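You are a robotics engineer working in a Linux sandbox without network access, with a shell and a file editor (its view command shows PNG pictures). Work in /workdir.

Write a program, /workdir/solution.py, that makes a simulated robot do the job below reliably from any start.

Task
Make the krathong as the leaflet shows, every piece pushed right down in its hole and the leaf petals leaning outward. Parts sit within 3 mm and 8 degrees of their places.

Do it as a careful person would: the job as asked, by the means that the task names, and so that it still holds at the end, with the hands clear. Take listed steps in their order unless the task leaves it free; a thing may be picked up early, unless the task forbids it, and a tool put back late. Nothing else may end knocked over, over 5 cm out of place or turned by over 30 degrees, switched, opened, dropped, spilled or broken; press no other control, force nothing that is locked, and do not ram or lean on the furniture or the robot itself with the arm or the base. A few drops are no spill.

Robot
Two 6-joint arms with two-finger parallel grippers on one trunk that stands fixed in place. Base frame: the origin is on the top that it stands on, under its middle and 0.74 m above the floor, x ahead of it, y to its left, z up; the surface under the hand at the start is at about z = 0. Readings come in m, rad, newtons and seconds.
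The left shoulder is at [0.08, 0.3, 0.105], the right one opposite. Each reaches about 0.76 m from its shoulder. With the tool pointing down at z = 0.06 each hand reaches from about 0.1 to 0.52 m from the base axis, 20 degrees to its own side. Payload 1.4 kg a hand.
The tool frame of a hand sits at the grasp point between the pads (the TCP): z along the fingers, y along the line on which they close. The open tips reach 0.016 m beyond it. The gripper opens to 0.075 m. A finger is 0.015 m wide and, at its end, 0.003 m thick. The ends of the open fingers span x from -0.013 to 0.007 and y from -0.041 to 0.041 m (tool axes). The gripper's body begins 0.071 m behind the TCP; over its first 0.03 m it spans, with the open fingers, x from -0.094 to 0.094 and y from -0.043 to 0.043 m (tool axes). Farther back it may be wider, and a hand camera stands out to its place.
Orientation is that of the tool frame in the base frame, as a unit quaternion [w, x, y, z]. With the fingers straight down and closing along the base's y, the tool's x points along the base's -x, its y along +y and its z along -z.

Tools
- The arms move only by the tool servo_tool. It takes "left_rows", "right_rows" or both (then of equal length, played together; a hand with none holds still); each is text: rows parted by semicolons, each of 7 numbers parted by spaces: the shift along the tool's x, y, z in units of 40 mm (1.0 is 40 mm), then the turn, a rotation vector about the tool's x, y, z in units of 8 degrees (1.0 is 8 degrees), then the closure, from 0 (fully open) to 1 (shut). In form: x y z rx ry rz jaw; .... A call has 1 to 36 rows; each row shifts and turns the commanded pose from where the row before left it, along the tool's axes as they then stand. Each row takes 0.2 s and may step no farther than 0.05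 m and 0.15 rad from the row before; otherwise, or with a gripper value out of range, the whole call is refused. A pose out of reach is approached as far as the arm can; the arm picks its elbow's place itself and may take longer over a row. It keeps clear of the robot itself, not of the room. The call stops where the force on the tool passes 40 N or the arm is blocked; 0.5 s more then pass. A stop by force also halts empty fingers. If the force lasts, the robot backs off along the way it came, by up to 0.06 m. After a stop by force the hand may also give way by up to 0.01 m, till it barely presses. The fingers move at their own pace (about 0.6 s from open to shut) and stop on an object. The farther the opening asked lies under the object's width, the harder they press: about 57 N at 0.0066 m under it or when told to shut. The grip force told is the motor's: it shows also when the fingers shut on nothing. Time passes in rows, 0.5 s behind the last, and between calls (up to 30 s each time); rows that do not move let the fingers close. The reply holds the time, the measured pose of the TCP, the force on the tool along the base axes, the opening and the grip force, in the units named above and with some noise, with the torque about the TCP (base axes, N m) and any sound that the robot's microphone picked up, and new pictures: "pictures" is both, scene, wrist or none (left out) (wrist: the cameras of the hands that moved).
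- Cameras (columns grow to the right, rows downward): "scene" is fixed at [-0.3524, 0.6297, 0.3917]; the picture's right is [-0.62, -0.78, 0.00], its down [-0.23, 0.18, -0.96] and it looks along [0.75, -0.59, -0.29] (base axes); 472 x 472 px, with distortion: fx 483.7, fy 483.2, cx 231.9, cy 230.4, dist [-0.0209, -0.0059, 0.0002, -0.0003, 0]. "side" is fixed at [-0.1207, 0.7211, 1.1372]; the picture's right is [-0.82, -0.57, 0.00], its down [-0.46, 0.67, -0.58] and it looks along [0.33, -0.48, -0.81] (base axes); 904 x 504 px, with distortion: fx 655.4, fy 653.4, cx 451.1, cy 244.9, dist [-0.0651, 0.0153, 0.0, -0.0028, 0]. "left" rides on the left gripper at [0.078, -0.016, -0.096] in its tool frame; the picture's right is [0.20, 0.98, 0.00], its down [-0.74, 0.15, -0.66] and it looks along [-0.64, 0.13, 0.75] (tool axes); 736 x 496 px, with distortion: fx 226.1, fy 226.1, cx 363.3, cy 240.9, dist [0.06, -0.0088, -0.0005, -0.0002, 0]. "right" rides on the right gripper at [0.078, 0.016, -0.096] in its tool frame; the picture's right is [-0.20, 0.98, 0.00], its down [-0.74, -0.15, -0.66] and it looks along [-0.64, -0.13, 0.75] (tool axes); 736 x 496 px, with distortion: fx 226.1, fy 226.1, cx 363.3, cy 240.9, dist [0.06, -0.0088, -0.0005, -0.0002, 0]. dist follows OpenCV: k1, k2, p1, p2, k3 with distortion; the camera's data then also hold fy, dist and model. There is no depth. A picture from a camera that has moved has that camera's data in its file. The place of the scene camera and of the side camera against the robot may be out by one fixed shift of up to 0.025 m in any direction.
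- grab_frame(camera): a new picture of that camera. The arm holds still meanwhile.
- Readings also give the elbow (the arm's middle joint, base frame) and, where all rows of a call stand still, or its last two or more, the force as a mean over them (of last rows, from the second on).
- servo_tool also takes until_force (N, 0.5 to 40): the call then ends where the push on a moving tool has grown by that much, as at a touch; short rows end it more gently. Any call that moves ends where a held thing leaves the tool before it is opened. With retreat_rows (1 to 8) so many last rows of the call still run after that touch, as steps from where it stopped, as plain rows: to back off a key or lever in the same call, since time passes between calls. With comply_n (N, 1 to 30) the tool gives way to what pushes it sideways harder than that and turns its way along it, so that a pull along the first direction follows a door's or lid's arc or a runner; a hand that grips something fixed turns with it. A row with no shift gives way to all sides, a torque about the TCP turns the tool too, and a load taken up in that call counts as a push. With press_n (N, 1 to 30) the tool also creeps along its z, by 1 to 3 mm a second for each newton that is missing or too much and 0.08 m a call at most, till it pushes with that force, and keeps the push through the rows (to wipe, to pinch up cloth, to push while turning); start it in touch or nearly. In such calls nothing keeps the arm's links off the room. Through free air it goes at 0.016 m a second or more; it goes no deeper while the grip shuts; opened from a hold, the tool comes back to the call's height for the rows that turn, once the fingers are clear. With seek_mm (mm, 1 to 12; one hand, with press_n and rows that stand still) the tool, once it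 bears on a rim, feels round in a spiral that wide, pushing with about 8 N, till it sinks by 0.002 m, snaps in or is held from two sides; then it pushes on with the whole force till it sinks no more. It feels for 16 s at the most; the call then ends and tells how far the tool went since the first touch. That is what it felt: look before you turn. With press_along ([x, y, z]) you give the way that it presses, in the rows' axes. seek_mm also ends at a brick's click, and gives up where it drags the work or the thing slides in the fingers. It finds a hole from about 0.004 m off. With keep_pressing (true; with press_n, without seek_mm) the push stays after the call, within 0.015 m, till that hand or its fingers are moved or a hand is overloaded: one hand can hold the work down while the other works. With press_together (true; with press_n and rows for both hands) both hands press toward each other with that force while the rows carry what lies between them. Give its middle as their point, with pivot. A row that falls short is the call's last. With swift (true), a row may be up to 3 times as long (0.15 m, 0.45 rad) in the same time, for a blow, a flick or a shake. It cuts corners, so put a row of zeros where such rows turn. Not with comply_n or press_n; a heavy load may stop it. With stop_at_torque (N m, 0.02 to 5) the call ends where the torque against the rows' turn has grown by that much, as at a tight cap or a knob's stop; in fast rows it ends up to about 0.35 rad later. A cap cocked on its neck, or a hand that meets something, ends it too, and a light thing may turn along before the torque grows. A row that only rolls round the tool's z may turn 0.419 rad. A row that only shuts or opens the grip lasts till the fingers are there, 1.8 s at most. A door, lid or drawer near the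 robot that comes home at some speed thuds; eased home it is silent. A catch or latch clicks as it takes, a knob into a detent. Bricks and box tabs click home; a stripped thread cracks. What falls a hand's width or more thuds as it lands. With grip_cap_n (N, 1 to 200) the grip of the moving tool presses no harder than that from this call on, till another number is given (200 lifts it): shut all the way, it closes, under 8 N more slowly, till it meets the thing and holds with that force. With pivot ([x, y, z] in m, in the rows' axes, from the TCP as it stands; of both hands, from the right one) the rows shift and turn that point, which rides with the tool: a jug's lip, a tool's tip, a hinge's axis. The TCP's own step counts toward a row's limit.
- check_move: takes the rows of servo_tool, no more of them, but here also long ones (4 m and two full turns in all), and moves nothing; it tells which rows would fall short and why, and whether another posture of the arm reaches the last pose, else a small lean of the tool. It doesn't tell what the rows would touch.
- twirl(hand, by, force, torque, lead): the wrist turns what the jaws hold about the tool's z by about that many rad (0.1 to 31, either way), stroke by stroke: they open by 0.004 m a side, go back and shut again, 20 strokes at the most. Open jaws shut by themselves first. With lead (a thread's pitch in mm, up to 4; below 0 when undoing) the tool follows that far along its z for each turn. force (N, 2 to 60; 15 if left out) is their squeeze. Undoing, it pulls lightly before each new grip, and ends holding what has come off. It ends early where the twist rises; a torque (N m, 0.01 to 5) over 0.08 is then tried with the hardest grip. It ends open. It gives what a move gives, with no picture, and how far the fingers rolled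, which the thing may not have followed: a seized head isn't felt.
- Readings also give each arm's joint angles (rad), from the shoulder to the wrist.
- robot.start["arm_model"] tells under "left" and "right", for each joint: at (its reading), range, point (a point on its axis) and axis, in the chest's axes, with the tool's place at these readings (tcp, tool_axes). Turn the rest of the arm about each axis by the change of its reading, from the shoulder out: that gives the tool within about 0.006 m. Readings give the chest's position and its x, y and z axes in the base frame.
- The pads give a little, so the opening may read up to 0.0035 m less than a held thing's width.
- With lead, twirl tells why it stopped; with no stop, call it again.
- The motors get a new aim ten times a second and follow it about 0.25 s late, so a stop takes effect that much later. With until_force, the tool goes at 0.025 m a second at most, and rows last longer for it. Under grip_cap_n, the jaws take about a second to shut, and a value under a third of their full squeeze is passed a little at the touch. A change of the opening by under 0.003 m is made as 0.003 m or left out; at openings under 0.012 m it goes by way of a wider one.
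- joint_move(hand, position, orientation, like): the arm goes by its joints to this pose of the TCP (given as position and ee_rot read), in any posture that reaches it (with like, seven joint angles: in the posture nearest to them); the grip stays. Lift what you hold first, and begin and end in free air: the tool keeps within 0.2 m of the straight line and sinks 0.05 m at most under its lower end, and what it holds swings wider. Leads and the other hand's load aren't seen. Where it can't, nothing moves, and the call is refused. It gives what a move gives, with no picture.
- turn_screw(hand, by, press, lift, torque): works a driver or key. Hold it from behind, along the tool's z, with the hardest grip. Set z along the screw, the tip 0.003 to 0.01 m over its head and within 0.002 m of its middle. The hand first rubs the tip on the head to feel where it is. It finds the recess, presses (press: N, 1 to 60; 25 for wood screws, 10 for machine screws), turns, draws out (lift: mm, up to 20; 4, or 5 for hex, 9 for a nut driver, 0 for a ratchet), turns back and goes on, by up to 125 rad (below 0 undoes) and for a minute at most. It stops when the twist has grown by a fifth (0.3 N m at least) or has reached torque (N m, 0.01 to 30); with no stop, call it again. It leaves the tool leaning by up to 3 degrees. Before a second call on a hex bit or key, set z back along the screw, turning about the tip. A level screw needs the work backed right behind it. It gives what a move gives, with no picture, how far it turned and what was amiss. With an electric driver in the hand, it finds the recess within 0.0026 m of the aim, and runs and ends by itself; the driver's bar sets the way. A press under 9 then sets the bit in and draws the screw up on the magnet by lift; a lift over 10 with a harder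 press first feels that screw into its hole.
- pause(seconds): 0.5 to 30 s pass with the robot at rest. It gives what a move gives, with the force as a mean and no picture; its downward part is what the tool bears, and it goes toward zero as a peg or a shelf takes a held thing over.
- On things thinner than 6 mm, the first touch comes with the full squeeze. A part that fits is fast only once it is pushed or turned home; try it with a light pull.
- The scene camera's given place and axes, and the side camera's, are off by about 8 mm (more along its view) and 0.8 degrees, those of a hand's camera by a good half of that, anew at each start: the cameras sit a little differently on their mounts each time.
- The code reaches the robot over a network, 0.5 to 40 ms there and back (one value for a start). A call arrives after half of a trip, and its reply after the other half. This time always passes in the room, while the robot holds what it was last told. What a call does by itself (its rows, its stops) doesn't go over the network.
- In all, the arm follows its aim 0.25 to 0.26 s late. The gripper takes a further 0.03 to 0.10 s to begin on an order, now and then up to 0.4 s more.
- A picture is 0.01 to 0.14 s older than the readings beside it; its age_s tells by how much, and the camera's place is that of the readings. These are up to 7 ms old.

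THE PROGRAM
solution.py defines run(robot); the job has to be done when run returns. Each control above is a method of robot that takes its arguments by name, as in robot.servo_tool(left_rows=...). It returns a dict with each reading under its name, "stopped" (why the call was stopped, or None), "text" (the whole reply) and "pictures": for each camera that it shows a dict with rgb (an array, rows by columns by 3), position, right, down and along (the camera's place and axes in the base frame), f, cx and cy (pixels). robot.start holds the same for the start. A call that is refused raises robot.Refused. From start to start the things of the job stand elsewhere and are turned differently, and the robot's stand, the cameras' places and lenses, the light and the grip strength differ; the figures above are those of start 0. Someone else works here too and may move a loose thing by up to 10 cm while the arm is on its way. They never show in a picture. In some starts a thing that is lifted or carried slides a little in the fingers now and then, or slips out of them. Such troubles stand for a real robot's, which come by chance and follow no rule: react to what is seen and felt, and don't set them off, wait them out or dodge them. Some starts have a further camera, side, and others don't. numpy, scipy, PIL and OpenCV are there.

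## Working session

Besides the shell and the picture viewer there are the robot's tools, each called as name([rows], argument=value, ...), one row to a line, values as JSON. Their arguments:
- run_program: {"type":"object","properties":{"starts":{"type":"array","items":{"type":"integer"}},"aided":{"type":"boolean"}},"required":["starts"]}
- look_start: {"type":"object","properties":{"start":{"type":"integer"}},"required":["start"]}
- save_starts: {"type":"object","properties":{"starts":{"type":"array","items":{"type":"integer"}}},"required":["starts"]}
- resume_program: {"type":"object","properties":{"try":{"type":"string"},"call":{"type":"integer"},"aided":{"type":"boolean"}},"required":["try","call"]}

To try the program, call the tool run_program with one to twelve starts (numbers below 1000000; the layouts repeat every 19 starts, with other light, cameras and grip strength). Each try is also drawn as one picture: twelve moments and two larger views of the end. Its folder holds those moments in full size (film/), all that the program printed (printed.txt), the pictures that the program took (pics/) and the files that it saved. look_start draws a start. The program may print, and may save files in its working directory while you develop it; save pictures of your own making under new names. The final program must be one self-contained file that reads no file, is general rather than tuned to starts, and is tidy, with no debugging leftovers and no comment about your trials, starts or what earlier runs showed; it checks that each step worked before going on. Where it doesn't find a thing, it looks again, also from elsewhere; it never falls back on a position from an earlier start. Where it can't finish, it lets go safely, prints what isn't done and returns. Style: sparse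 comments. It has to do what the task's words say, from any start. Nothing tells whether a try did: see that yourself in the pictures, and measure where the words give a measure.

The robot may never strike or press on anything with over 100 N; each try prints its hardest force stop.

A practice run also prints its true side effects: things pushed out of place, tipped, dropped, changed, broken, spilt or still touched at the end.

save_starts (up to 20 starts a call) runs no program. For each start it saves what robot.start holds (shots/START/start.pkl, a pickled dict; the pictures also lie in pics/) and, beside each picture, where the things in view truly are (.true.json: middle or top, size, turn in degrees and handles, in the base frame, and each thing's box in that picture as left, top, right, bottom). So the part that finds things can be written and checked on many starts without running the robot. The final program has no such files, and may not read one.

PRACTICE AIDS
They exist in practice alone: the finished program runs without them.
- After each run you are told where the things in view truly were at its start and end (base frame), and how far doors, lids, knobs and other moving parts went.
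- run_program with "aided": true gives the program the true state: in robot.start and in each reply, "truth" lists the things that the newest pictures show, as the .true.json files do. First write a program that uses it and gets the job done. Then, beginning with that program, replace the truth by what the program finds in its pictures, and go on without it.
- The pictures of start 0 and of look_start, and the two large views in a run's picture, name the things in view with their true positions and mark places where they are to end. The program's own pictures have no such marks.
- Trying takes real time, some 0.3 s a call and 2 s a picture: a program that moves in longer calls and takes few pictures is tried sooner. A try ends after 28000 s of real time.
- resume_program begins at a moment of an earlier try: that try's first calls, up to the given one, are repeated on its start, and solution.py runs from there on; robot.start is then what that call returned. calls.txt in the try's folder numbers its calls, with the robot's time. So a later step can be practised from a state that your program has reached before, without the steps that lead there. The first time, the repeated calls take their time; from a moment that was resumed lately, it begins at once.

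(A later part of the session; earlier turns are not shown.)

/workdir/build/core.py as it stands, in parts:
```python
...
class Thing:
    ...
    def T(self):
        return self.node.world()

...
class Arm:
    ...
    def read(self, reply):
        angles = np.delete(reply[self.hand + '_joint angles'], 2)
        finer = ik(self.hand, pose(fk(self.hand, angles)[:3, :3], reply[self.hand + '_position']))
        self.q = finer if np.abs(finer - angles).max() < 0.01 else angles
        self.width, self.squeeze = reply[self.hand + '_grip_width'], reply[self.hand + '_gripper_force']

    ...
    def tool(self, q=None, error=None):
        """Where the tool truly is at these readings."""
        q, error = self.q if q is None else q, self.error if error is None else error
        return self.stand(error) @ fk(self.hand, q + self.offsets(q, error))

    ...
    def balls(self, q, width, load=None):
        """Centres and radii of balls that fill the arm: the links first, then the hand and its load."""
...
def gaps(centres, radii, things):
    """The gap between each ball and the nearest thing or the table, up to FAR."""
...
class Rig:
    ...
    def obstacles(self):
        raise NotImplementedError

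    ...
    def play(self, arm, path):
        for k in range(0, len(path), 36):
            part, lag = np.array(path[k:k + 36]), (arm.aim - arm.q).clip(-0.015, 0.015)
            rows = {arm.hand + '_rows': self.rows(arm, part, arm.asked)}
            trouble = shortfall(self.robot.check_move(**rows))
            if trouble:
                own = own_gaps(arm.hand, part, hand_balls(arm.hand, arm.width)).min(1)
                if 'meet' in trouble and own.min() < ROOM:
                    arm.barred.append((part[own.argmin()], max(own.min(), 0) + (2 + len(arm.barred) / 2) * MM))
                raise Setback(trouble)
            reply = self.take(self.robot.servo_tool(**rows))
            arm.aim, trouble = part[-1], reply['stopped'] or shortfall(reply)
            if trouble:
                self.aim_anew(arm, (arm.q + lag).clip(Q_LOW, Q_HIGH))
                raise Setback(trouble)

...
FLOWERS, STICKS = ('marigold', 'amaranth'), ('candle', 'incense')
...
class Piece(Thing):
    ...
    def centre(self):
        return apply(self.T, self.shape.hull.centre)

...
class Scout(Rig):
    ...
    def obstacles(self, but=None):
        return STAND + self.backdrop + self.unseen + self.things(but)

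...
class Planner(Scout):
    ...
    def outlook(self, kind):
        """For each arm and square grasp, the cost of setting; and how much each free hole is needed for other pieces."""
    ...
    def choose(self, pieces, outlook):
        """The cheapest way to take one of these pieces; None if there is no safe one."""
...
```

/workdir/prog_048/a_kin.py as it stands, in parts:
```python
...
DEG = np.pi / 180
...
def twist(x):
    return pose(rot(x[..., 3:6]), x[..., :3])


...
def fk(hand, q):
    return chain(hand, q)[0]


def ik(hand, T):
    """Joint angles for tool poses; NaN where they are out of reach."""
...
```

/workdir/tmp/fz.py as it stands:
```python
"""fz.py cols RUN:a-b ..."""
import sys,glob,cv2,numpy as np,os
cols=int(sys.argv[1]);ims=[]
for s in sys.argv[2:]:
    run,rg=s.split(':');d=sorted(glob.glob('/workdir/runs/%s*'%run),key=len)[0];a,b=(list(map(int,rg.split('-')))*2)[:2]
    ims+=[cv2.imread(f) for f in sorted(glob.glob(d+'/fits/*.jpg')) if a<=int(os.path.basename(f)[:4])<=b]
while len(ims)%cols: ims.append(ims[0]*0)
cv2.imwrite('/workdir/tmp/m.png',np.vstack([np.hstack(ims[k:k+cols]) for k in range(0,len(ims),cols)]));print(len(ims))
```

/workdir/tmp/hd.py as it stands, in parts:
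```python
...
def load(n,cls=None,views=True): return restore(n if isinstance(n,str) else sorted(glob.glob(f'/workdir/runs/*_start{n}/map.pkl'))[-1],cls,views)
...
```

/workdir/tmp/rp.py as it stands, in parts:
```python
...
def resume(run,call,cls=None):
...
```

View /workdir/tmp/m.png

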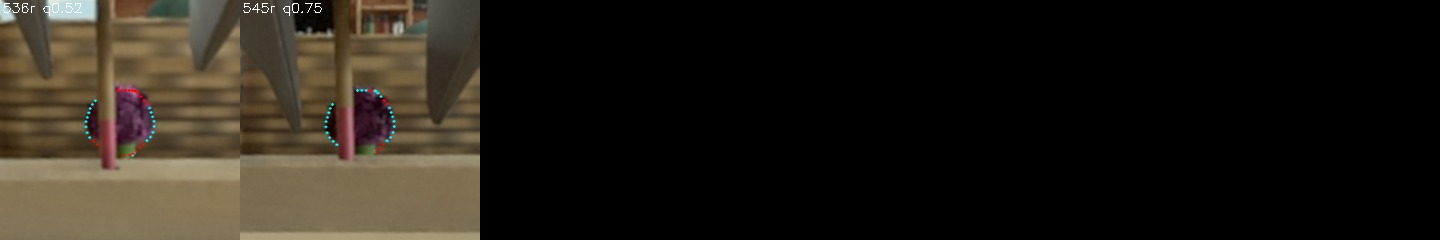

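```bash
cd /workdir && for k in amaranth marigold petal; do echo "== $k"; grep -h "closed $k" runs/04[68]_start*/log.txt | awk '{s=""; n=0; for(i=5;i<=NF;i++){split(substr($i,2),a,"/"); w=a[1]+0; if ((k=="amaranth"&&w<29)||(k=="marigold"&&w<41)||(k=="petal"&&w<48)) s=s" "substr($i,2); else if (substr(s,length(s))!="|" && s!="") s=s" |"} print $4 s}' k=$k | if [ $k = petal ]; then grep -E '\||False'; else cat; fi | paste -sd';' | fold -w 200; done; cat tmp/z7.py | head -30; grep -n "def rack_holes" -A12 prog/c_model.py
```

```text
== amaranth
True 23.1/1.6 23.1/1.9;True 23.1/1.2 23.4/0.7;True 23.4/1.0 23.4/1.8;True 22.2/1.7 22.2/1.4;True 22.5/1.5 22.5/1.3;True 22.2/2.7 22.2/2.5;True 22.2/1.5 22.2/1.6;True 22.6/1.5 22.6/1.4;False 22.0/7.2 |
 0.0/21.3;True 23.2/0.9 23.2/1.3;True 22.3/1.2 22.3/2.1;True 22.5/2.1 22.5/1.5;True 22.0/6.9 | 21.0/3.9 21.0/4.1;True 22.5/2.1 22.5/2.8;True 22.3/1.6 22.3/2.2;True 23.8/1.0 23.8/0.9;True 22.3/2.5 22.3
/2.1;True 21.3/3.4 21.3/2.9;True 22.4/0.9 22.4/1.8;True 22.6/1.6 22.6/1.3;True 22.6/1.6 22.6/1.8;True 22.8/1.3 22.8/1.9;True 22.4/2.4 22.4/2.4;True 22.6/1.4 22.6/1.8;True 23.1/0.5 | 23.1/0.5 | 22.4/1.
8 22.4/1.3;True 22.4/1.4 22.8/1.1;False 24.8/0.6 | 23.1/0.5 | 1.7/29.0;True 23.2/0.9 23.2/0.6;True 22.6/2.0 22.6/2.2;True 22.0/6.9 | 22.0/6.8 | 21.7/5.4 21.4/3.9;True 22.6/10.0 | 23.2/1.0 23.2/1.1;Tru
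e 23.4/1.0 23.4/0.7;True 22.6/0.8 22.6/1.5;True 22.7/1.8 22.7/1.6;True 22.7/9.2 | 22.4/2.3 22.4/2.0;True 22.7/1.7 22.7/1.1;True 23.0/1.2 23.0/0.9;True 22.3/2.2 22.3/1.6;True 22.7/1.2 22.7/1.2;True 22.
0/2.2 22.0/1.9
== marigold
True 34.2/0.9 34.2/1.3;True 34.5/1.2 34.5/1.4;True 34.5/0.5 | 33.9/1.3 33.9/1.3;True 34.2/0.9 34.2/1.3;True 34.5/1.1 34.5/0.8;True 34.5/0.3 | 33.9/1.4 33.9/1.1;True 34.1/1.1 34.1/1.1;True 34.4/0.7 | 3
4.7/1.2 34.7/0.7;True 34.1/1.1 34.1/1.3;True 34.3/1.5 34.3/1.5;True 33.8/1.2 35.0/1.2;True 31.2/3.7 31.2/4.6;True 35.3/0.9 35.3/0.4;True 34.6/1.8 34.6/2.2;True 34.6/0.6 | 33.8/1.5 33.8/2.0;True 34.2/0
.5 | 34.4/0.6 | 34.6/0.5 | 34.6/0.9 34.8/0.7;True 34.0/0.6 | 34.2/1.0 34.2/0.8;True 33.6/1.5 34.6/1.4;True 35.2/1.4 35.2/0.5;True 34.4/1.4 34.4/0.9;True 35.6/1.3 35.6/0.6;True 34.3/1.1 34.3/1.0;True 3
4.3/0.8 34.3/0.8;True 33.7/0.8 33.7/1.1;True 34.4/1.3 34.4/1.3;True 34.4/0.9 34.4/1.2;True 34.7/1.1 34.7/0.9;True 34.2/1.0 34.2/0.8;True 35.3/0.3 | 34.6/0.9 34.6/0.9;True 34.7/1.1 34.7/0.6;True 35.3/0
.6 | 34.3/1.3 34.3/1.2;True 35.7/1.1 35.7/1.1;True 34.3/2.1 34.3/1.2;True 33.8/3.4 33.5/1.7;True 34.6/1.1 34.6/1.2;True 33.8/1.2 33.8/1.1
== petal
True 42.0/6.3 | 41.4/3.3 41.4/2.6;True 43.5/10.7 | 43.5/1.4 43.8/1.4;True 42.3/6.4 | 42.6/8.1 | 43.2/4.8 42.6/2.1;True 41.7/4.4 | 42.0/3.0 42.0/2.3;True 42.9/6.5 | 42.0/1.9 42.0/0.8;False 0.0/13.9;Tru
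e 41.5/9.0 | 41.5/2.9 41.2/2.1;True 42.3/7.2 | 42.0/2.0 42.0/2.4;True 43.0/9.5 | 42.5/5.4 | 42.8/7.6 | 43.5/10.7 42.0/2.8;True 41.4/4.6 | 42.1/3.3 41.8/2.0;True 42.8/4.7 | 42.0/2.9 41.6/2.6;True 41.6/
4.5 | 42.2/2.9 42.0/2.3;True 45.6/8.0 | 46.8/1.6 46.6/1.6;True 42.4/0.4 | 42.4/3.5 42.0/3.1;True 41.6/4.5 | 42.2/3.0 42.0/2.6;True 42.2/4.7 | 41.6/2.6 41.6/3.1;True 43.2/10.1 | 42.9/3.2 42.9/2.3;True 
43.2/1.0 | 43.6/1.3 43.6/0.7;True 42.6/6.1 | 43.9/1.5 43.9/1.7;True 45.2/8.8 | 41.3/3.6 41.3/2.7;True 41.2/9.3 | 42.8/1.5 42.8/2.3;True 43.1/13.5 | 41.2/2.9 41.5/2.5;True 43.4/7.1 | 43.3/10.5 | 42.4/4
.6 41.6/2.8;True 43.4/5.6 | 41.3/2.8 41.3/3.1;True 43.0/4.8 | 43.0/4.9 42.3/1.7;True 42.7/8.9 | 42.3/1.1 42.3/1.8;True 42.8/7.0 | 42.1/3.1 42.1/3.9;True 44.3/6.0 | 44.3/3.0 43.9/2.2;True 41.8/4.6 | 42
.5/7.9 | 42.1/5.0 41.4/3.0
from hd import *
import warnings;warnings.simplefilter('ignore')
for n in map(int,sys.argv[1:]):
    S=load(n,Planner,False);L=S.loose;out=[]
    for kind in COUNTS:
        S.loose=[];O=S.outlook(kind)
        for p in [p for p in L if p.kind==kind]:
            S.loose=[p];b=S.choose([p],O)
            if not b or b.risk>3.5:
                s=S.plan_shove(p,O);out.append('%s%s r%s s%s'%(kind[:3],p.centre[:2].round(2),'%.1f'%b.risk if b else '-','%.1f'%s.cost if s else '-'))
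    print(n,len(L),*out,flush=True)
111:def rack_holes(side):
112-    return [(kind, pose(turn(EZ, -np.pi / 2), (x, (k - (len(kinds) - 1) / 2) * spacing, RACK_TOP)))
113-            for x, _, kinds, spacing in RACKS[side] for k, kind in enumerate(kinds)]
114-
115-
116-@functools.lru_cache(None)
117-def rack_shape(side):
118-    tops = [np.array([[1, 1, 0], [-1, 1, 0], [-1, -1, 0], [1, -1, 0]]) * [13 * MM, length / 2, 0] + [x, 0, RACK_TOP]
119-            for x, length, _, _ in RACKS[side]]
120-    solids = [Solid(box(-BOARD * [1, 1, 0], BOARD), 'pale')] + [Solid(np.vstack([top, top * [1, 1, 0]])) for top in tops]
121-    marks = [(top, EZ, 'light') for top in tops] + [(apply(T, MOUTHS[kind]), EZ, 'dark') for kind, T in rack_holes(side)]
122-    return Shape(solids, marks, 7 * MM)
123-
```

```bash
cd /workdir && cat prog/c_model.py | sed -n 1,140p
```

```text
# ---------------------------------------------------------------- the gripper and the things of the job

# Cuts through a finger: z, x of its back, and y of its inner and outer face beyond half the opening.
FINGER = MM * np.array([[16, -4, 0, 3], [13, -8, 0, 3.5], [1, -17, 0.5, 5.5], [-8, -24, 1, 7.5], [-20, -33, 1.6, 11],
                        [-38, -53, 2.6, 17], [-54, -82, 3.5, 24], [-61, -94, 4, 24], [-70, -94, 4, 24]])
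FINGER_FRONT = 6.5 * MM


@functools.lru_cache(None)
def gripper_at(half):
    solids = [Solid(box((-0.094, -0.045, -0.085), (0.005, 0.045, -0.07)))]
    for s in (-1, 1):
        for cuts in (FINGER[:4], FINGER[3:6], FINGER[5:]):
            solids.append(Solid([[x, s * (half + y), z] for z, back, *faces in cuts
                                 for x in (back, FINGER_FRONT) for y in faces]))
    return Shape(solids)


def gripper(width):
    return gripper_at(round(width / 2, 4))


def finger_balls():
    balls, z = [], FINGER[0, 0] - 1.6 * MM
    while z > FINGER[-1, 0]:
        back, inner, outer = (np.interp(-z, -FINGER[:, 0], FINGER[:, k]) for k in (1, 2, 3))
        r = (outer - inner) / 2
        xs = np.linspace(back + r, FINGER_FRONT - r, int((FINGER_FRONT - back - 2 * r) / (1.5 * r + MM)) + 2)
        balls += [[x, inner + r, z, r + 0.05 * max(0, 5 * MM - z)] for x in xs]
        z -= 1.4 * r + 0.7 * MM
    return np.array(balls)


FINGER_BALLS = finger_balls()
BODY_BALLS = MM * np.array([[x, y, -79, 13] for x in range(-86, 0, 16) for y in range(-36, 37, 18)]
                           + [[-44, 0, z, 35] for z in range(-112, -180, -22)]
                           + [[x, -x / 5, -118, 10] for x in range(-5, 70, 12)] + [[88, -18, -110, 24]])


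def hand_balls(hand, width, load=None):
    """Balls that fill a hand and its load, for one opening or many."""
    fixed = np.vstack([BODY_BALLS * [1, SIDE[hand], 1, 1]] + ([] if load is None else [load]))
    finger = FINGER_BALLS + np.multiply.outer(width, [[0, 0.5, 0, 0]])
    return np.concatenate([finger, finger * [1, -1, 1, 1], np.broadcast_to(fixed, np.shape(width) + fixed.shape)], -2)


BASE_TOP, BASE_RADIUS, BASE_COLOUR = 40 * MM, 92 * MM, (150, 148, 112)


def circle_of(kind, radius, count, start=0.0):
    angles = start + 2 * np.pi * np.arange(count) / count
    return [(kind, pose(turn(EZ, a - np.pi / 2), radius * polar(a))) for a in angles]


# A hole's frame lies in the base's top, with its y pointing outward.
HOLES = (circle_of('marigold', 49 * MM, 3, np.pi / 3) + circle_of('amaranth', 54 * MM, 3)
         + circle_of('petal', 81 * MM, 9) + circle_of('candle', 0, 1) + circle_of('incense', 27 * MM, 3))
MOUTHS = {'marigold': ring(3.5 * MM, n=10), 'amaranth': ring(2.85 * MM, n=8), 'candle': ring(6.25 * MM),
          'incense': ring(2.15 * MM, n=8),
          'petal': MM * np.array([[10.25, -2.35, 0], [10.25, 2.35, 0], [-10.25, 2.35, 0], [-10.25, -2.35, 0]])}


@functools.lru_cache(None)
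def base_shape(filled=()):
    marks = [(apply(T, MOUTHS[kind]), EZ, 'dark') for k, (kind, T) in enumerate(HOLES) if k not in filled]
    return Shape([Solid(lathe([(BASE_RADIUS, -BASE_TOP), (BASE_RADIUS, 0)], 36))], marks)


def mirrored(half):
    half = np.array(half, float)
    return np.vstack([half, half[::-1] * [-1, 1, 1]])


# A piece's frame is that of its hole when it is right down. Parts are given in mm.
PETAL_LAYERS = [[(17, 3.4, 0.7), (16.9, 5, 12.3), (1.3, 15.8, 49.3)], [(9.5, 4.6, 0.8), (9.3, 6.6, 12.5), (0.5, 12.2, 30.3)],
                [(17.5, -3.7, 0.5), (16.5, 0.5, 25.4)], [(9.9, -4.7, 0.7), (8.8, -2, 17.3)]]
PARTS = {
    'petal': [('green', box((-10, -1.5, -16.4), (10, 1.5, 1))),
              ('green', mirrored([(23.2, -2.3, 0), (23.2, 2.3, 0), (23.4, 1, 27.5), (23.4, 4.9, 27.5),
                                  (2.3, 16.1, 64.2), (2.3, 18.3, 64.2)])),
              ('white', lathe([(2, -3.2), (3.6, -0.7), (2.9, 1.6), (0.4, 4.1)], 8) + [0, 19.1, 67.4])],
    'marigold': [('green', lathe([(3.1, -16), (3.1, 2)], 10)), ('green', lathe([(5.2, 0.3), (7.8, 5)], 10)),
                 ('orange', lathe([(7, 5), (16.6, 9.5), (18.8, 14.2), (17, 21.5), (9.8, 26.8), (3, 28.7)], 14))],
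    'amaranth': [('green', lathe([(2.55, -16.2), (2.55, 2)], 10)), ('green', lathe([(2.55, -1.5), (6.2, 3.6)], 10)),
                 ('purple', lathe([(5.3, 2.3), (12.2, 9.1), (13.1, 13.6), (10.9, 20.3), (6.2, 25.8)], 12))],
    'candle': [('yellow', lathe([(6.4, -18), (6.4, 72.4)], 14)), ('white', lathe([(1, 72.4), (1, 81)], 6))],
    'incense': [('red', lathe([(2.08, -18.4), (2.08, 13.5)], 10)), ('tan', lathe([(2.02, 13.5), (2.02, 105.2)], 10))]}


@functools.lru_cache(None)
def piece_shape(kind, squash=1.0):
    """A piece, narrowed along its x as in a grip."""
    scale, marks = MM * np.array([squash, 1, 1]), []
    for k, layer in enumerate(PETAL_LAYERS if kind == 'petal' else ()):
        corners = mirrored(layer)[::-1 if k < 2 else 1] * scale
        marks.append((corners, unit(np.cross(corners, np.roll(corners, -1, 0)).sum(0)), 'light'))
    band = ring(2.05 * MM, 13.5 * MM, 24)
    for ends in zip(np.roll(band, -1, 0), band) if kind == 'incense' else ():
        marks.append((np.array(ends), unit(sum(ends) * [1, 1, 0]), 'band'))
    return Shape([Solid(points * scale, colour) for colour, points in PARTS[kind]], marks)


BOARD, RACK_TOP = MM * np.array([137, 150, 8.5]), 28.5 * MM
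# A rack's bars: place, length, the kind of each hole, and the holes' spacing.
RACKS = {'left': [(x * MM, 250 * MM, ['petal'] * 3, 85 * MM) for x in (-85, 0, 85)],
         'right': [(-85 * MM, 230 * MM, ['marigold'] * 3, 80 * MM), (0, 230 * MM, ['amaranth'] * 3, 80 * MM),
                   (85 * MM, 250 * MM, ['incense'] * 3 + ['candle'], 60 * MM)]}


def rack_holes(side):
    return [(kind, pose(turn(EZ, -np.pi / 2), (x, (k - (len(kinds) - 1) / 2) * spacing, RACK_TOP)))
            for x, _, kinds, spacing in RACKS[side] for k, kind in enumerate(kinds)]


@functools.lru_cache(None)
def rack_shape(side):
    tops = [np.array([[1, 1, 0], [-1, 1, 0], [-1, -1, 0], [1, -1, 0]]) * [13 * MM, length / 2, 0] + [x, 0, RACK_TOP]
            for x, length, _, _ in RACKS[side]]
    solids = [Solid(box(-BOARD * [1, 1, 0], BOARD), 'pale')] + [Solid(np.vstack([top, top * [1, 1, 0]])) for top in tops]
    marks = [(top, EZ, 'light') for top in tops] + [(apply(T, MOUTHS[kind]), EZ, 'dark') for kind, T in rack_holes(side)]
    return Shape(solids, marks, 7 * MM)


class Holder(Thing):
    """The base or a rack."""

    def __init__(self, shape, holes, T, spread=None):
        super().__init__(shape, T, spread)
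        self.holes = holes


def block(low, high, T=np.eye(4)):
    return Thing(Shape([Solid(box(low, high))]), T)


# The trunk's pole and foot, and the arms' plates and feet.
STAND = [Thing(Shape([Solid(lathe([(r, 0), (r, top)], 8) - 0.03 * EX)])) for r, top in ((0.025, 1), (0.055, 0.07))]
STAND += [block((0.025, y - half, -0.01), (0.095, y + half, top))
          for y in (-0.3, 0.3) for half, top in ((0.1, 0.004), (0.035, 0.06))]
```

```bash
cd /workdir/tmp && cat hd.py | head -40; cat > z20.py <<'E'
from hd import *
import warnings;warnings.simplefilter('ignore')
for n in map(int,sys.argv[1:]):
    S=load(n,Planner,False);L=S.loose;out=[];sticks=[p for p in L if p.kind in STICKS]
    for kind in FLOWERS:
        S.loose=sticks;O=S.outlook(kind)
        for p in [p for p in L if p.kind==kind]:
            S.loose=sticks+[p];b=S.choose([p],O)
            if not b or b.risk>1.8:
                S.loose=[p];c=S.choose([p],O)
                out.append('%s%s t%d r%s (no sticks %s)'%(kind[:3],p.centre[:2].round(2),np.degrees(np.arccos(p.T[2,2].clip(-1,1))),'%.1f'%b.risk if b else '-','%.1f'%c.risk if c else '-'))
    print(n,len(L),*out,flush=True)
E
(timeout 560 python z20.py 0 1 2 3 4 5 6 7 8 9 > z20a.txt 2>&1 &) ; timeout 560 python z20.py 10 11 12 13 14 15 16 17 18 > z20b.txt 2>&1; sleep 20; cat z20a.txt z20b.txt
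```

```text
import sys,pickle,time,glob;sys.path[:0]=['/workdir/build','/workdir/tmp','/workdir/dev']
from core import *;from devlib import *;from truth import start_truth
from mont import mont
def load(n,cls=None,views=True): return restore(n if isinstance(n,str) else sorted(glob.glob(f'/workdir/runs/*_start{n}/map.pkl'))[-1],cls,views)
def ortho(views,z,x0,x1,y0,y1,step):
    X,Y=np.meshgrid(np.arange(x1,x0,-step),np.arange(y1,y0,-step),indexing='ij');P=np.stack([X,Y,0*X+z],-1).reshape(-1,3)
    st=[]
    for v in views:
        ok=v.sees(P)&(norm(P-v.eye())<.6);c=np.full((len(P),3),np.nan,np.float32);c[ok]=v.colour(v.pixel(P[ok]));st.append(c)
    import warnings;warnings.simplefilter('ignore')
    return np.nan_to_num(np.nanmedian(st,0)).reshape(X.shape+(3,)).clip(0,255).astype(np.uint8)[...,::-1].copy()
def draw(view,things,scale=1,gamma=.7,reach=2):
    im=cv2.resize((255*((view.rgb*view.arm.gains)/255.).clip(0,1)**gamma).astype(np.uint8)[...,::-1],None,fx=scale,fy=scale,interpolation=cv2.INTER_CUBIC)
    for t in things:
        m=match(view,t,things,reach)
        if m is None: continue
        for u,w,e in zip((view.pixel(apply(t.T,m.P))+.5)*scale-.5,m.weight,m.miss): cv2.circle(im,(int(u[0]*16),int(u[1]*16)),14,(255,255,0) if w>.3 and abs(e)<1.2 else (0,0,255),-1,cv2.LINE_AA,4)
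    return im
def crop(view,things,t,half=.06,n=300,gamma=.7):
    C=view.camera();d=np.asarray(t)-C[:3,3];R=frame(d,np.cross(d,EZ+[1e-3,0,0]));g=np.linspace(-half,half,n);X_,Y_=np.meshgrid(g,g)
    W=np.asarray(t)+X_[...,None]*R[:,0]+Y_[...,None]*R[:,1]
    im=cv2.remap(np.ascontiguousarray((view.rgb*view.arm.gains)[...,::-1]).astype(np.float32),view.pixel(W).astype(np.float32),None,cv2.INTER_CUBIC)
    im=(255*(im.clip(0,255)/255.)**gamma).astype(np.uint8);ff=norm(d)*(n-1)/2/half
    for tg in things:
        m=match(view,tg,things,2)
        if m is None: continue
        p=(apply(tg.T,m.P)-C[:3,3])@R;uv=p[:,:2]/p[:,2:]*ff+(n-1)/2
        for u,w,e in zip(uv,m.weight,m.miss):
            if np.abs(u).max()<3000: cv2.circle(im,(int(round(u[0]*16)),int(round(u[1]*16))),16,(255,255,0) if w>.3 and abs(e)<1.2 else (0,0,255),-1,cv2.LINE_AA,4)
    return im
def tile(ims,cols,name='/workdir/tmp/m.png'):
    ims=list(ims)
    while len(ims)%cols: ims.append(ims[0]*0)
    cv2.imwrite(name,np.vstack([np.hstack(ims[k:k+cols]) for k in range(0,len(ims),cols)]))
def top(S,st=.002,views=None):
    im=ortho(views or S.views[::2],.008,0,.75,-.75,.7,st);px=lambda P:np.int32(np.c_[(.7-P[:,1])/st,(.75-P[:,0])/st])
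    for t in S.obstacles():
        for so in t.shape.solids:
            P=apply(t.T,so.points)
            if t in S.backdrop: P=P[P[:,2]<.02] if (P[:,2]<.02).sum()>2 and abs(t.T[2,2])>.99 else P[so.points[:,2]>-.01]
0 17 ama[ 0.46 -0.34] t0 r6.6 (no sticks 0.7)
1 19
2 19
3 18
4 18
5 18
6 19
7 19
8 19
9 19
10 19
11 19
12 19
13 19
14 18
15 19
16 18
17 19
18 19
```

```bash
cd /workdir && awk '$1>=2100 && $1<=2175' runs/048_start39/log.txt | cut -c1-230; echo; awk '$1>=1335 && $1<=1400' runs/048_start32/log.txt | cut -c1-200; echo;  awk '$1>=1515 && $1<=1545' runs/048_start38/log.txt | cut -c1-200; echo; awk '$1>=2475 && $1<=2530' runs/048_start41/log.txt | cut -c1-200; awk '$1>=990 && $1<=1012' runs/048_start32/log.txt | cut -c1-200
```

```text
2103   fix-seated 7 q0.91 n111 [-0.0 -0.3 -0.3|-0.2 0.1 -0.3]
2104 == shove [0.38 0.29 0.02] by left to [0.4  0.48] cost 4.3 (3813 s, cpu 322, 653 MB)
2108   fix pet q0.84 moved [-1.0 0.3 0.3|-0.4 -0.1 0.7] dr 0.8 sh0.81/176
2127 !! SETBACK stopped in row 12 (left hand): the force on the tool passed its limit at 40 N (the readings are from after the stop); the commanded pose is now the measured one < work_on shove shove slide play
2129   call 2126 left stopped in row 12 (left hand): the force on the tool passed its limit at 40 N (the reading [ 0.07  0.24  1.91  0.96  1.35 -1.55] [ 1. -0.  1.]
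2129   call 2127 joint_move left
2141   closer [0.38 0.29 0.02] (0.06,) [('pet', '0.78', 107)]
2142 == shove [0.38 0.3  0.02] by left to [0.39 0.16] cost 5.3 (3878 s, cpu 331, 658 MB)
2145   fix pet q0.89 moved [0.0 -0.0 -0.0|0.3 -0.0 0.0] dr 1.7 sh0.87/183

1343   fix pet q0.76 moved [0.0 0.1 -0.4|-0.4 0.0 0.5] dr 0.4 sh0.76/167
1351 !! SETBACK something is in the way of the left hand < work_on pick pick settle
1353 == pick petal [0.35 0.27 0.01] tilt 77 by left  lean 53 risk 3.7 cost 8.5 (2707 s, cpu 254, 673 MB)
1357   fix pet q0.80 moved [-0.3 0.1 0.4|0.3 -0.1 -0.2] dr 0.5 sh0.80/182
1366   fix pet q0.78 moved [0.3 -0.1 -0.3|0.3 0.2 -0.2] dr 1.1 sh0.78/166
1374 !! SETBACK something is in the way of the left hand < work_on pick pick settle
1376 == pick petal [0.35 0.27 0.01] tilt 77 by left  lean 43 risk 4.3 cost 9.0 (2783 s, cpu 265, 673 MB)
1379   fix pet q0.81 moved [-0.9 0.0 -1.1|-1.1 0.0 0.3] dr 0.6 sh0.93/190
1384   fix pet q0.50 moved [0.2 -0.4 -1.2|-0.4 1.2 -0.4] dr 0.7 sh0.96/43
1394   closed petal True s54.6/0.1 s51.6/0.3 s54.6/0.0 s51.6/0.9 s42.6/3.7 s42.4/2.5
1398 !! SETBACK the petal has left the fingers < work_on pick pick check_hold check_hold

1518   fix pet q0.58 moved [-0.0 0.1 -0.1|0.1 -0.0 -0.5] dr 0.5 0.5 w41.3 f3.0 l-11 
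1518   lean now -11 hold 8.8
1519 == set petal in 6 by left lean -11 (2971 s, cpu 370, 653 MB)
1524   fix pet q0.40 moved [0.0 0.1 0.0|0.2 0.0 -0.1] dr 1.2 hole 27.2|0.7 tip [-1.6 -2.6 10.6] s0.23 w41.3 f2.7 l-11 sh0.81/37,0.93/191
1528   fix pet q0.49 moved [-0.0 0.2 0.0|0.9 0.0 -0.3] dr 0.5 1.1 hole 27.5|0.9 tip [-1.6 -2.5 10.9] s0.18 w41.3 f2.7 l-10 sh0.79/67,0.92/428
1532   fix pet q0.54 moved [-0.0 0.2 -0.0|0.6 0.0 -0.2] dr 0.4 1.5 hole 27.4|1.5 tip [-1.5 -2.2 10.9] s0.15 w41.3 f3.5 l-10 sh0.86/71,0.82/324
1540 !! SETBACK something is in the way of the left hand < work_on carry_on set_in set_in settle
1541   fix pet q0.54 moved [-0.0 3.5 6.2|5.0 -0.7 -0.3] dr 0.0 w41.3 f2.9 l-5 
1542 == lay down petal by left (3030 s, cpu 375, 653 MB)

2477   fix inc q0.48 moved [-0.1 0.6 0.5|-0.6 -0.0 0.0] dr 2.7 sh0.87/170
2486   fix inc q0.21 moved [-0.2 0.2 0.1|0.1 0.5 -0.0] dr 0.6 sh0.87/165
2486 !! SETBACK the incense is not where it was < work_on pick pick refit
2522   closer [ 0.39 -0.33  0.07] (0.06,) [('inc', '0.62', 0)]
991   fix-seated 13 q0.67 n279 [-0.1 0.1 -0.6|0.6 -0.1 1.2]
992 == pick petal [0.45 0.35 0.01] tilt 69 by left  lean 41 risk 1.1 cost 5.1 (1934 s, cpu 177, 566 MB)
998   fix pet q-0.03 moved [-0.5 0.9 1.5|-0.3 -1.6 0.8] dr 1.0 sh0.94/131
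998 !! SETBACK the petal is not where it was < work_on pick pick refit
1010   closer [0.45 0.35 0.01] (0.06,) [('pet', '0.78', 77)]
1011 == pick petal [0.47 0.35 0.  ] tilt 77 by left  lean 63 risk 1.8 cost 6.0 (1978 s, cpu 184, 672 MB)
```

```bash
cd /workdir/tmp && cat > s4.py <<'E'
from rp import *
run,call,a,b,hand=sys.argv[1],int(sys.argv[2]),int(sys.argv[3]),int(sys.argv[4]),sys.argv[5]
S=resume(run,call,Job);arm=getattr(S,hand);L=S.tape.log
names={id(t):n for n,t in [('base',S.base),('rackL',S.racks[0]),('rackR',S.racks[1])]+[('back%d'%k,t) for k,t in enumerate(S.backdrop)]+[('loose '+p.kind,p) for p in S.loose]+[('seated%d'%k,p) for k,p in S.seated.items()]}
for i in range(a-1,b):
    name,k,r=L[i]
    if name in('grab_frame','check_move'): continue
    for x in S.arms: x.read(r)
    T=arm.tool();c,rad=arm.balls(arm.q[None],arm.width)
    g=sorted((gaps(c[:,2:],rad[2:],[t]).min(),names.get(id(t),'stand'),gaps(c[:,2:],rad[2:],[t]).argmin()) for t in S.obstacles())[:3]
    print(i+1,name[:5],len(k.get(hand+'_rows','').split(';')),(T[:3,3]*1e3).round(1),'z',T[:3,2].round(2),'F',np.round(r[hand+'_ft_force']),'q',arm.q.round(2),['%.1f %s %d'%(x*1e3,n,j) for x,n,j in g])
E
python s4.py 048_start39 2104 2105 2130 left;python s4.py 048_start38 1519 1520 1541 left; python s4.py 048_start32 1353 1360 1376 left; python fz.py 6 048_start39:2104-2145 048_start38:1524-1541 048_start32:1357-1398 048_start41:2477-2486
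```

```text
2105 servo 1 [412.8  45.5 106.6] z [ 0.01 -0.02 -1.  ] F [-1.  1. -1.] q [ 0.71  0.6   1.1   1.38  1.52 -1.69] ['9.0 seated7 87', '26.7 seated6 19', '28.1 seated0 84']
2107 servo 17 [378.3 273.6  68.7] z [-0.02 -0.1  -1.  ] F [-0. -0.  1.] q [ 0.15  0.21  1.8   1.1   1.44 -1.46] ['23.3 rackL 87', '35.0 back0 0', '35.0 back1 0']
2110 servo 12 [377.  273.6  36.1] z [-0.03 -0.1  -0.99] F [-2.  0.  0.] q [ 0.15  0.24  1.89  0.98  1.43 -1.45] ['1.5 rackL 93', '4.6 loose petal 19', '19.4 back0 19']
2112 servo 9 [377.9 270.5  34.4] z [-0.03 -0.1  -0.99] F [-1. -0. -0.] q [ 0.16  0.24  1.89  0.98  1.43 -1.44] ['2.2 rackL 98', '4.4 loose petal 19', '17.7 back0 19']
2114 servo 9 [378.7 270.7  33.9] z [-0.03 -0.1  -0.99] F [ 1. -0. -1.] q [ 0.16  0.25  1.88  0.98  1.44 -1.44] ['2.4 rackL 98', '4.0 loose petal 87', '17.1 back0 19']
2116 servo 3 [379.6 270.2  28. ] z [-0.02 -0.1  -0.99] F [ 0. -1.  2.] q [ 0.16  0.26  1.9   0.95  1.43 -1.44] ['0.7 loose petal 87', '2.3 rackL 103', '11.4 back0 19']
2118 servo 9 [379.1 269.7  28. ] z [-0.02 -0.1  -0.99] F [ 2. -1.  1.] q [ 0.17  0.25  1.91  0.95  1.43 -1.44] ['0.9 loose petal 92', '1.8 rackL 103', '11.4 back0 19']
2120 servo 9 [379.7 270.7  27.3] z [-0.02 -0.1  -0.99] F [-1.  0.  3.] q [ 0.16  0.25  1.91  0.94  1.44 -1.44] ['0.2 loose petal 92', '1.8 rackL 19', '10.8 back0 19']
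2122 servo 9 [379.7 270.5  27.2] z [-0.02 -0.1  -0.99] F [1. 0. 4.] q [ 0.16  0.25  1.91  0.94  1.44 -1.44] ['0.2 loose petal 92', '1.7 rackL 19', '10.7 back0 19']
2124 servo 9 [379.5 270.4  27.1] z [-0.02 -0.1  -0.99] F [-0. -0.  5.] q [ 0.16  0.25  1.91  0.94  1.44 -1.44] ['0.4 loose petal 92', '1.6 rackL 19', '10.6 back0 19']
2126 servo 15 [382.  285.1  30.7] z [-0.02 -0.19 -0.98] F [ 1. -0.  1.] q [ 0.07  0.24  1.9   0.96  1.35 -1.55] ['-1.6 loose petal 19', '4.9 rackL 87', '14.0 back0 87']
2127 joint 1 [381.9 284.2  29.8] z [-0.02 -0.19 -0.98] F [-2.  0.  1.] q [ 0.07  0.24  1.91  0.96  1.34 -1.54] ['-2.3 loose petal 87', '4.0 rackL 87', '13.0 back0 87']
2129 servo 7 [381.4 282.4  51.1] z [-0.02 -0.19 -0.98] F [-0.  0. -1.] q [ 0.08  0.22  1.84  1.04  1.34 -1.54] ['10.4 rackL 87', '17.6 loose petal 87', '34.4 back0 19']
1521 servo 1 [457.5 224.7 204.9] z [ 0.32 -0.76 -0.56] F [-0. -0. -0.] q [-0.2   0.31  1.54  0.96  0.69  1.08] ['35.0 back0 0', '35.0 back1 0', '35.0 back2 0']
1523 servo 22 [432.1   7.7  87.8] z [ 0.2  -0.01 -0.98] F [ 1.  0. -0.] q [0.66 0.88 0.65 1.38 1.73 0.6 ] ['10.9 seated14 87', '11.6 seated7 19', '31.0 base 19']
1526 servo 1 [432.1   7.7  87.8] z [ 0.2  -0.01 -0.98] F [-0. -0. -1.] q [0.66 0.88 0.65 1.38 1.73 0.6 ] ['10.9 seated14 87', '11.6 seated7 19', '31.0 base 19']
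1530 servo 1 [432.3   7.1  88.1] z [ 0.2  -0.01 -0.98] F [2. 0. 0.] q [0.67 0.88 0.65 1.38 1.73 0.6 ] ['10.6 seated14 87', '12.2 seated7 19', '31.3 base 19']
1534 servo 10 [433.7   3.6  77.5] z [ 0.17 -0.   -0.98] F [-1. -1. -0.] q [0.67 0.95 0.57 1.42 1.72 0.61] ['4.3 seated14 97', '11.9 seated7 29', '20.8 base 87']
1536 servo 9 [434.8   5.9  79.7] z [ 0.17  0.   -0.99] F [ 2. -1. -0.] q [0.66 0.97 0.52 1.45 1.72 0.61] ['7.3 seated14 92', '10.9 seated7 24', '23.0 base 87']
1538 servo 9 [433.9   7.1  78.6] z [ 0.16  0.01 -0.99] F [ 1. -2.  0.] q [0.66 0.98 0.5  1.47 1.72 0.61] ['7.6 seated14 92', '9.3 seated7 24', '21.7 base 87']
1540 servo 9 [431.9   8.1  60.7] z [ 0.13  0.03 -0.99] F [-1.  1. -1.] q [0.66 1.01 0.52 1.46 1.72 0.61] ['3.4 base 87', '3.8 seated14 119', '5.2 seated7 45']
1361 servo 9 [343.  266.7  46.6] z [ 0.25  0.29 -0.92] F [-1. -2.  3.] q [0.18 0.01 2.13 0.87 1.96 1.03] ['0.4 rackL 19', '10.5 loose petal 19', '19.3 loose petal 87']
1363 servo 9 [343.3 266.9  46.6] z [ 0.25  0.29 -0.93] F [-2. -1.  6.] q [0.17 0.01 2.13 0.88 1.95 1.02] ['0.4 rackL 19', '10.5 loose petal 19', '19.2 loose petal 87']
1365 servo 9 [343.5 267.   46.4] z [ 0.24  0.29 -0.93] F [-2. -2.  7.] q [0.17 0.02 2.12 0.88 1.95 1.02] ['0.3 rackL 19', '10.5 loose petal 19', '18.9 loose petal 87']
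1368 servo 10 [343.7 267.3  46.5] z [ 0.24  0.27 -0.93] F [-3. -3. 15.] q [0.16 0.02 2.12 0.88 1.93 1.  ] ['0.3 rackL 19', '10.4 loose petal 19', '19.2 loose petal 87']
1370 servo 9 [343.7 267.7  46.8] z [ 0.24  0.25 -0.94] F [-4. -3. 17.] q [0.15 0.01 2.13 0.87 1.91 0.99] ['0.3 rackL 19', '10.4 loose petal 19', '19.7 loose petal 87']
1372 servo 9 [343.6 268.1  46.9] z [ 0.24  0.25 -0.94] F [-3. -4. 17.] q [0.15 0.01 2.12 0.88 1.91 0.99] ['0.4 rackL 19', '10.7 loose petal 19', '19.9 loose petal 87']
1374 servo 9 [343.7 268.1  46.9] z [ 0.24  0.25 -0.94] F [-3. -4. 18.] q [0.15 0.01 2.12 0.88 1.91 0.99] ['0.4 rackL 19', '10.6 loose petal 19', '20.0 loose petal 87']
1376 servo 9 [347.6 272.   69. ] z [ 0.23  0.25 -0.94] F [-1. -0. -2.] q [0.13 0.01 2.04 0.97 1.9  0.97] ['22.6 rackL 19', '33.2 loose petal 19', '35.0 back0 0']
18
```

```bash
cd /workdir/tmp && grep -n "Q_LOW\b.*=" ../prog/a_kin.py | head -3; cat > s5.py <<'E'
from rp import *
run,call,a,b,hand='048_start38',1519,1520,1541,'left'
S=resume(run,call,Job);arm=getattr(S,hand);L=S.tape.log
T=fk(hand,arm.aim)
for i in range(call,b):
    name,k,r=L[i]
    if name!='servo_tool' or hand+'_rows' not in k: continue
    Z=[]
    for row in k[hand+'_rows'].split(';'):
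        x=np.array(row.split(),float)[:6]*np.repeat([.04,8*DEG],3);T=T@twist(x);Z.append((round(T[2,3]*1e3),round(float(ik(hand,T)[2]),2)))
    print(i+1,'aim',(T[:3,3]*1e3).round(1),ik(hand,T).round(3),'got',np.round(np.array(r[hand+'_position'])*1e3,1),np.delete(r[hand+'_joint angles'],2).round(3),Z[-9:],{a:b for a,b in r.items() if not a.startswith(('left','right','chest'))})
E
python s5.py
```

```text
121:Q_LOW = np.array([-2.583, -1.535, 0.45, -1.535, 0.235, -2.059])
173:    return np.nan_to_num(np.minimum(q - Q_LOW, Q_HIGH - q), nan=-1.0).min(-1)
1523 aim [445.2   1.3  99.4] [0.67 0.9  0.62 1.4  1.73 0.59] got [443.5   0.5  97.1] [0.67 0.88 0.65 1.38 1.73 0.6 ] [(150, 0.65), (147, 0.62), (143, 0.59), (139, 0.55), (122, 0.57), (110, 0.6), (99, 0.62), (99, 0.62), (99, 0.62)] {'stopped': None, 'time_s': 2147.9}
1534 aim [446.3  -1.7  90.9] [0.67 0.97 0.52 1.45 1.73 0.6 ] got [444.7  -3.4  86.1] [0.67 0.95 0.57 1.42 1.72 0.61] [(90, 0.5), (92, 0.53), (90, 0.51), (92, 0.53), (90, 0.51), (91, 0.52), (91, 0.51), (91, 0.52), (91, 0.52)] {'stopped': None, 'time_s': 2162.2}
1536 aim [447.5  -0.4  94.1] [0.66 0.99 0.47 1.48 1.73 0.6 ] got [445.8  -0.9  88.2] [0.66 0.97 0.53 1.45 1.72 0.61] [(93, 0.45), (95, 0.48), (93, 0.46), (95, 0.48), (94, 0.46), (95, 0.47), (94, 0.46), (94, 0.47), (94, 0.47)] {'stopped': None, 'time_s': 2164.6}
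1538 aim [445.3   1.2  90.2] [0.66 1.   0.45 1.5  1.73 0.6 ] got [444.9   0.3  86.9] [0.66 0.98 0.5  1.47 1.72 0.61] [(86, 0.45), (94, 0.45), (87, 0.45), (93, 0.45), (88, 0.45), (92, 0.45), (89, 0.45), (91, 0.45), (90, 0.45)] {'stopped': None, 'time_s': 2167.0}
1540 aim [438.4   6.4  70.5] [0.66 1.05 0.45 1.53 1.73 0.6 ] got [442.8   0.8  68.5] [0.66 1.01 0.53 1.46 1.72 0.61] [(66, 0.45), (74, 0.45), (67, 0.45), (73, 0.45), (68, 0.45), (72, 0.45), (69, 0.45), (71, 0.45), (71, 0.45)] {'stopped': None, 'time_s': 2169.4}
```

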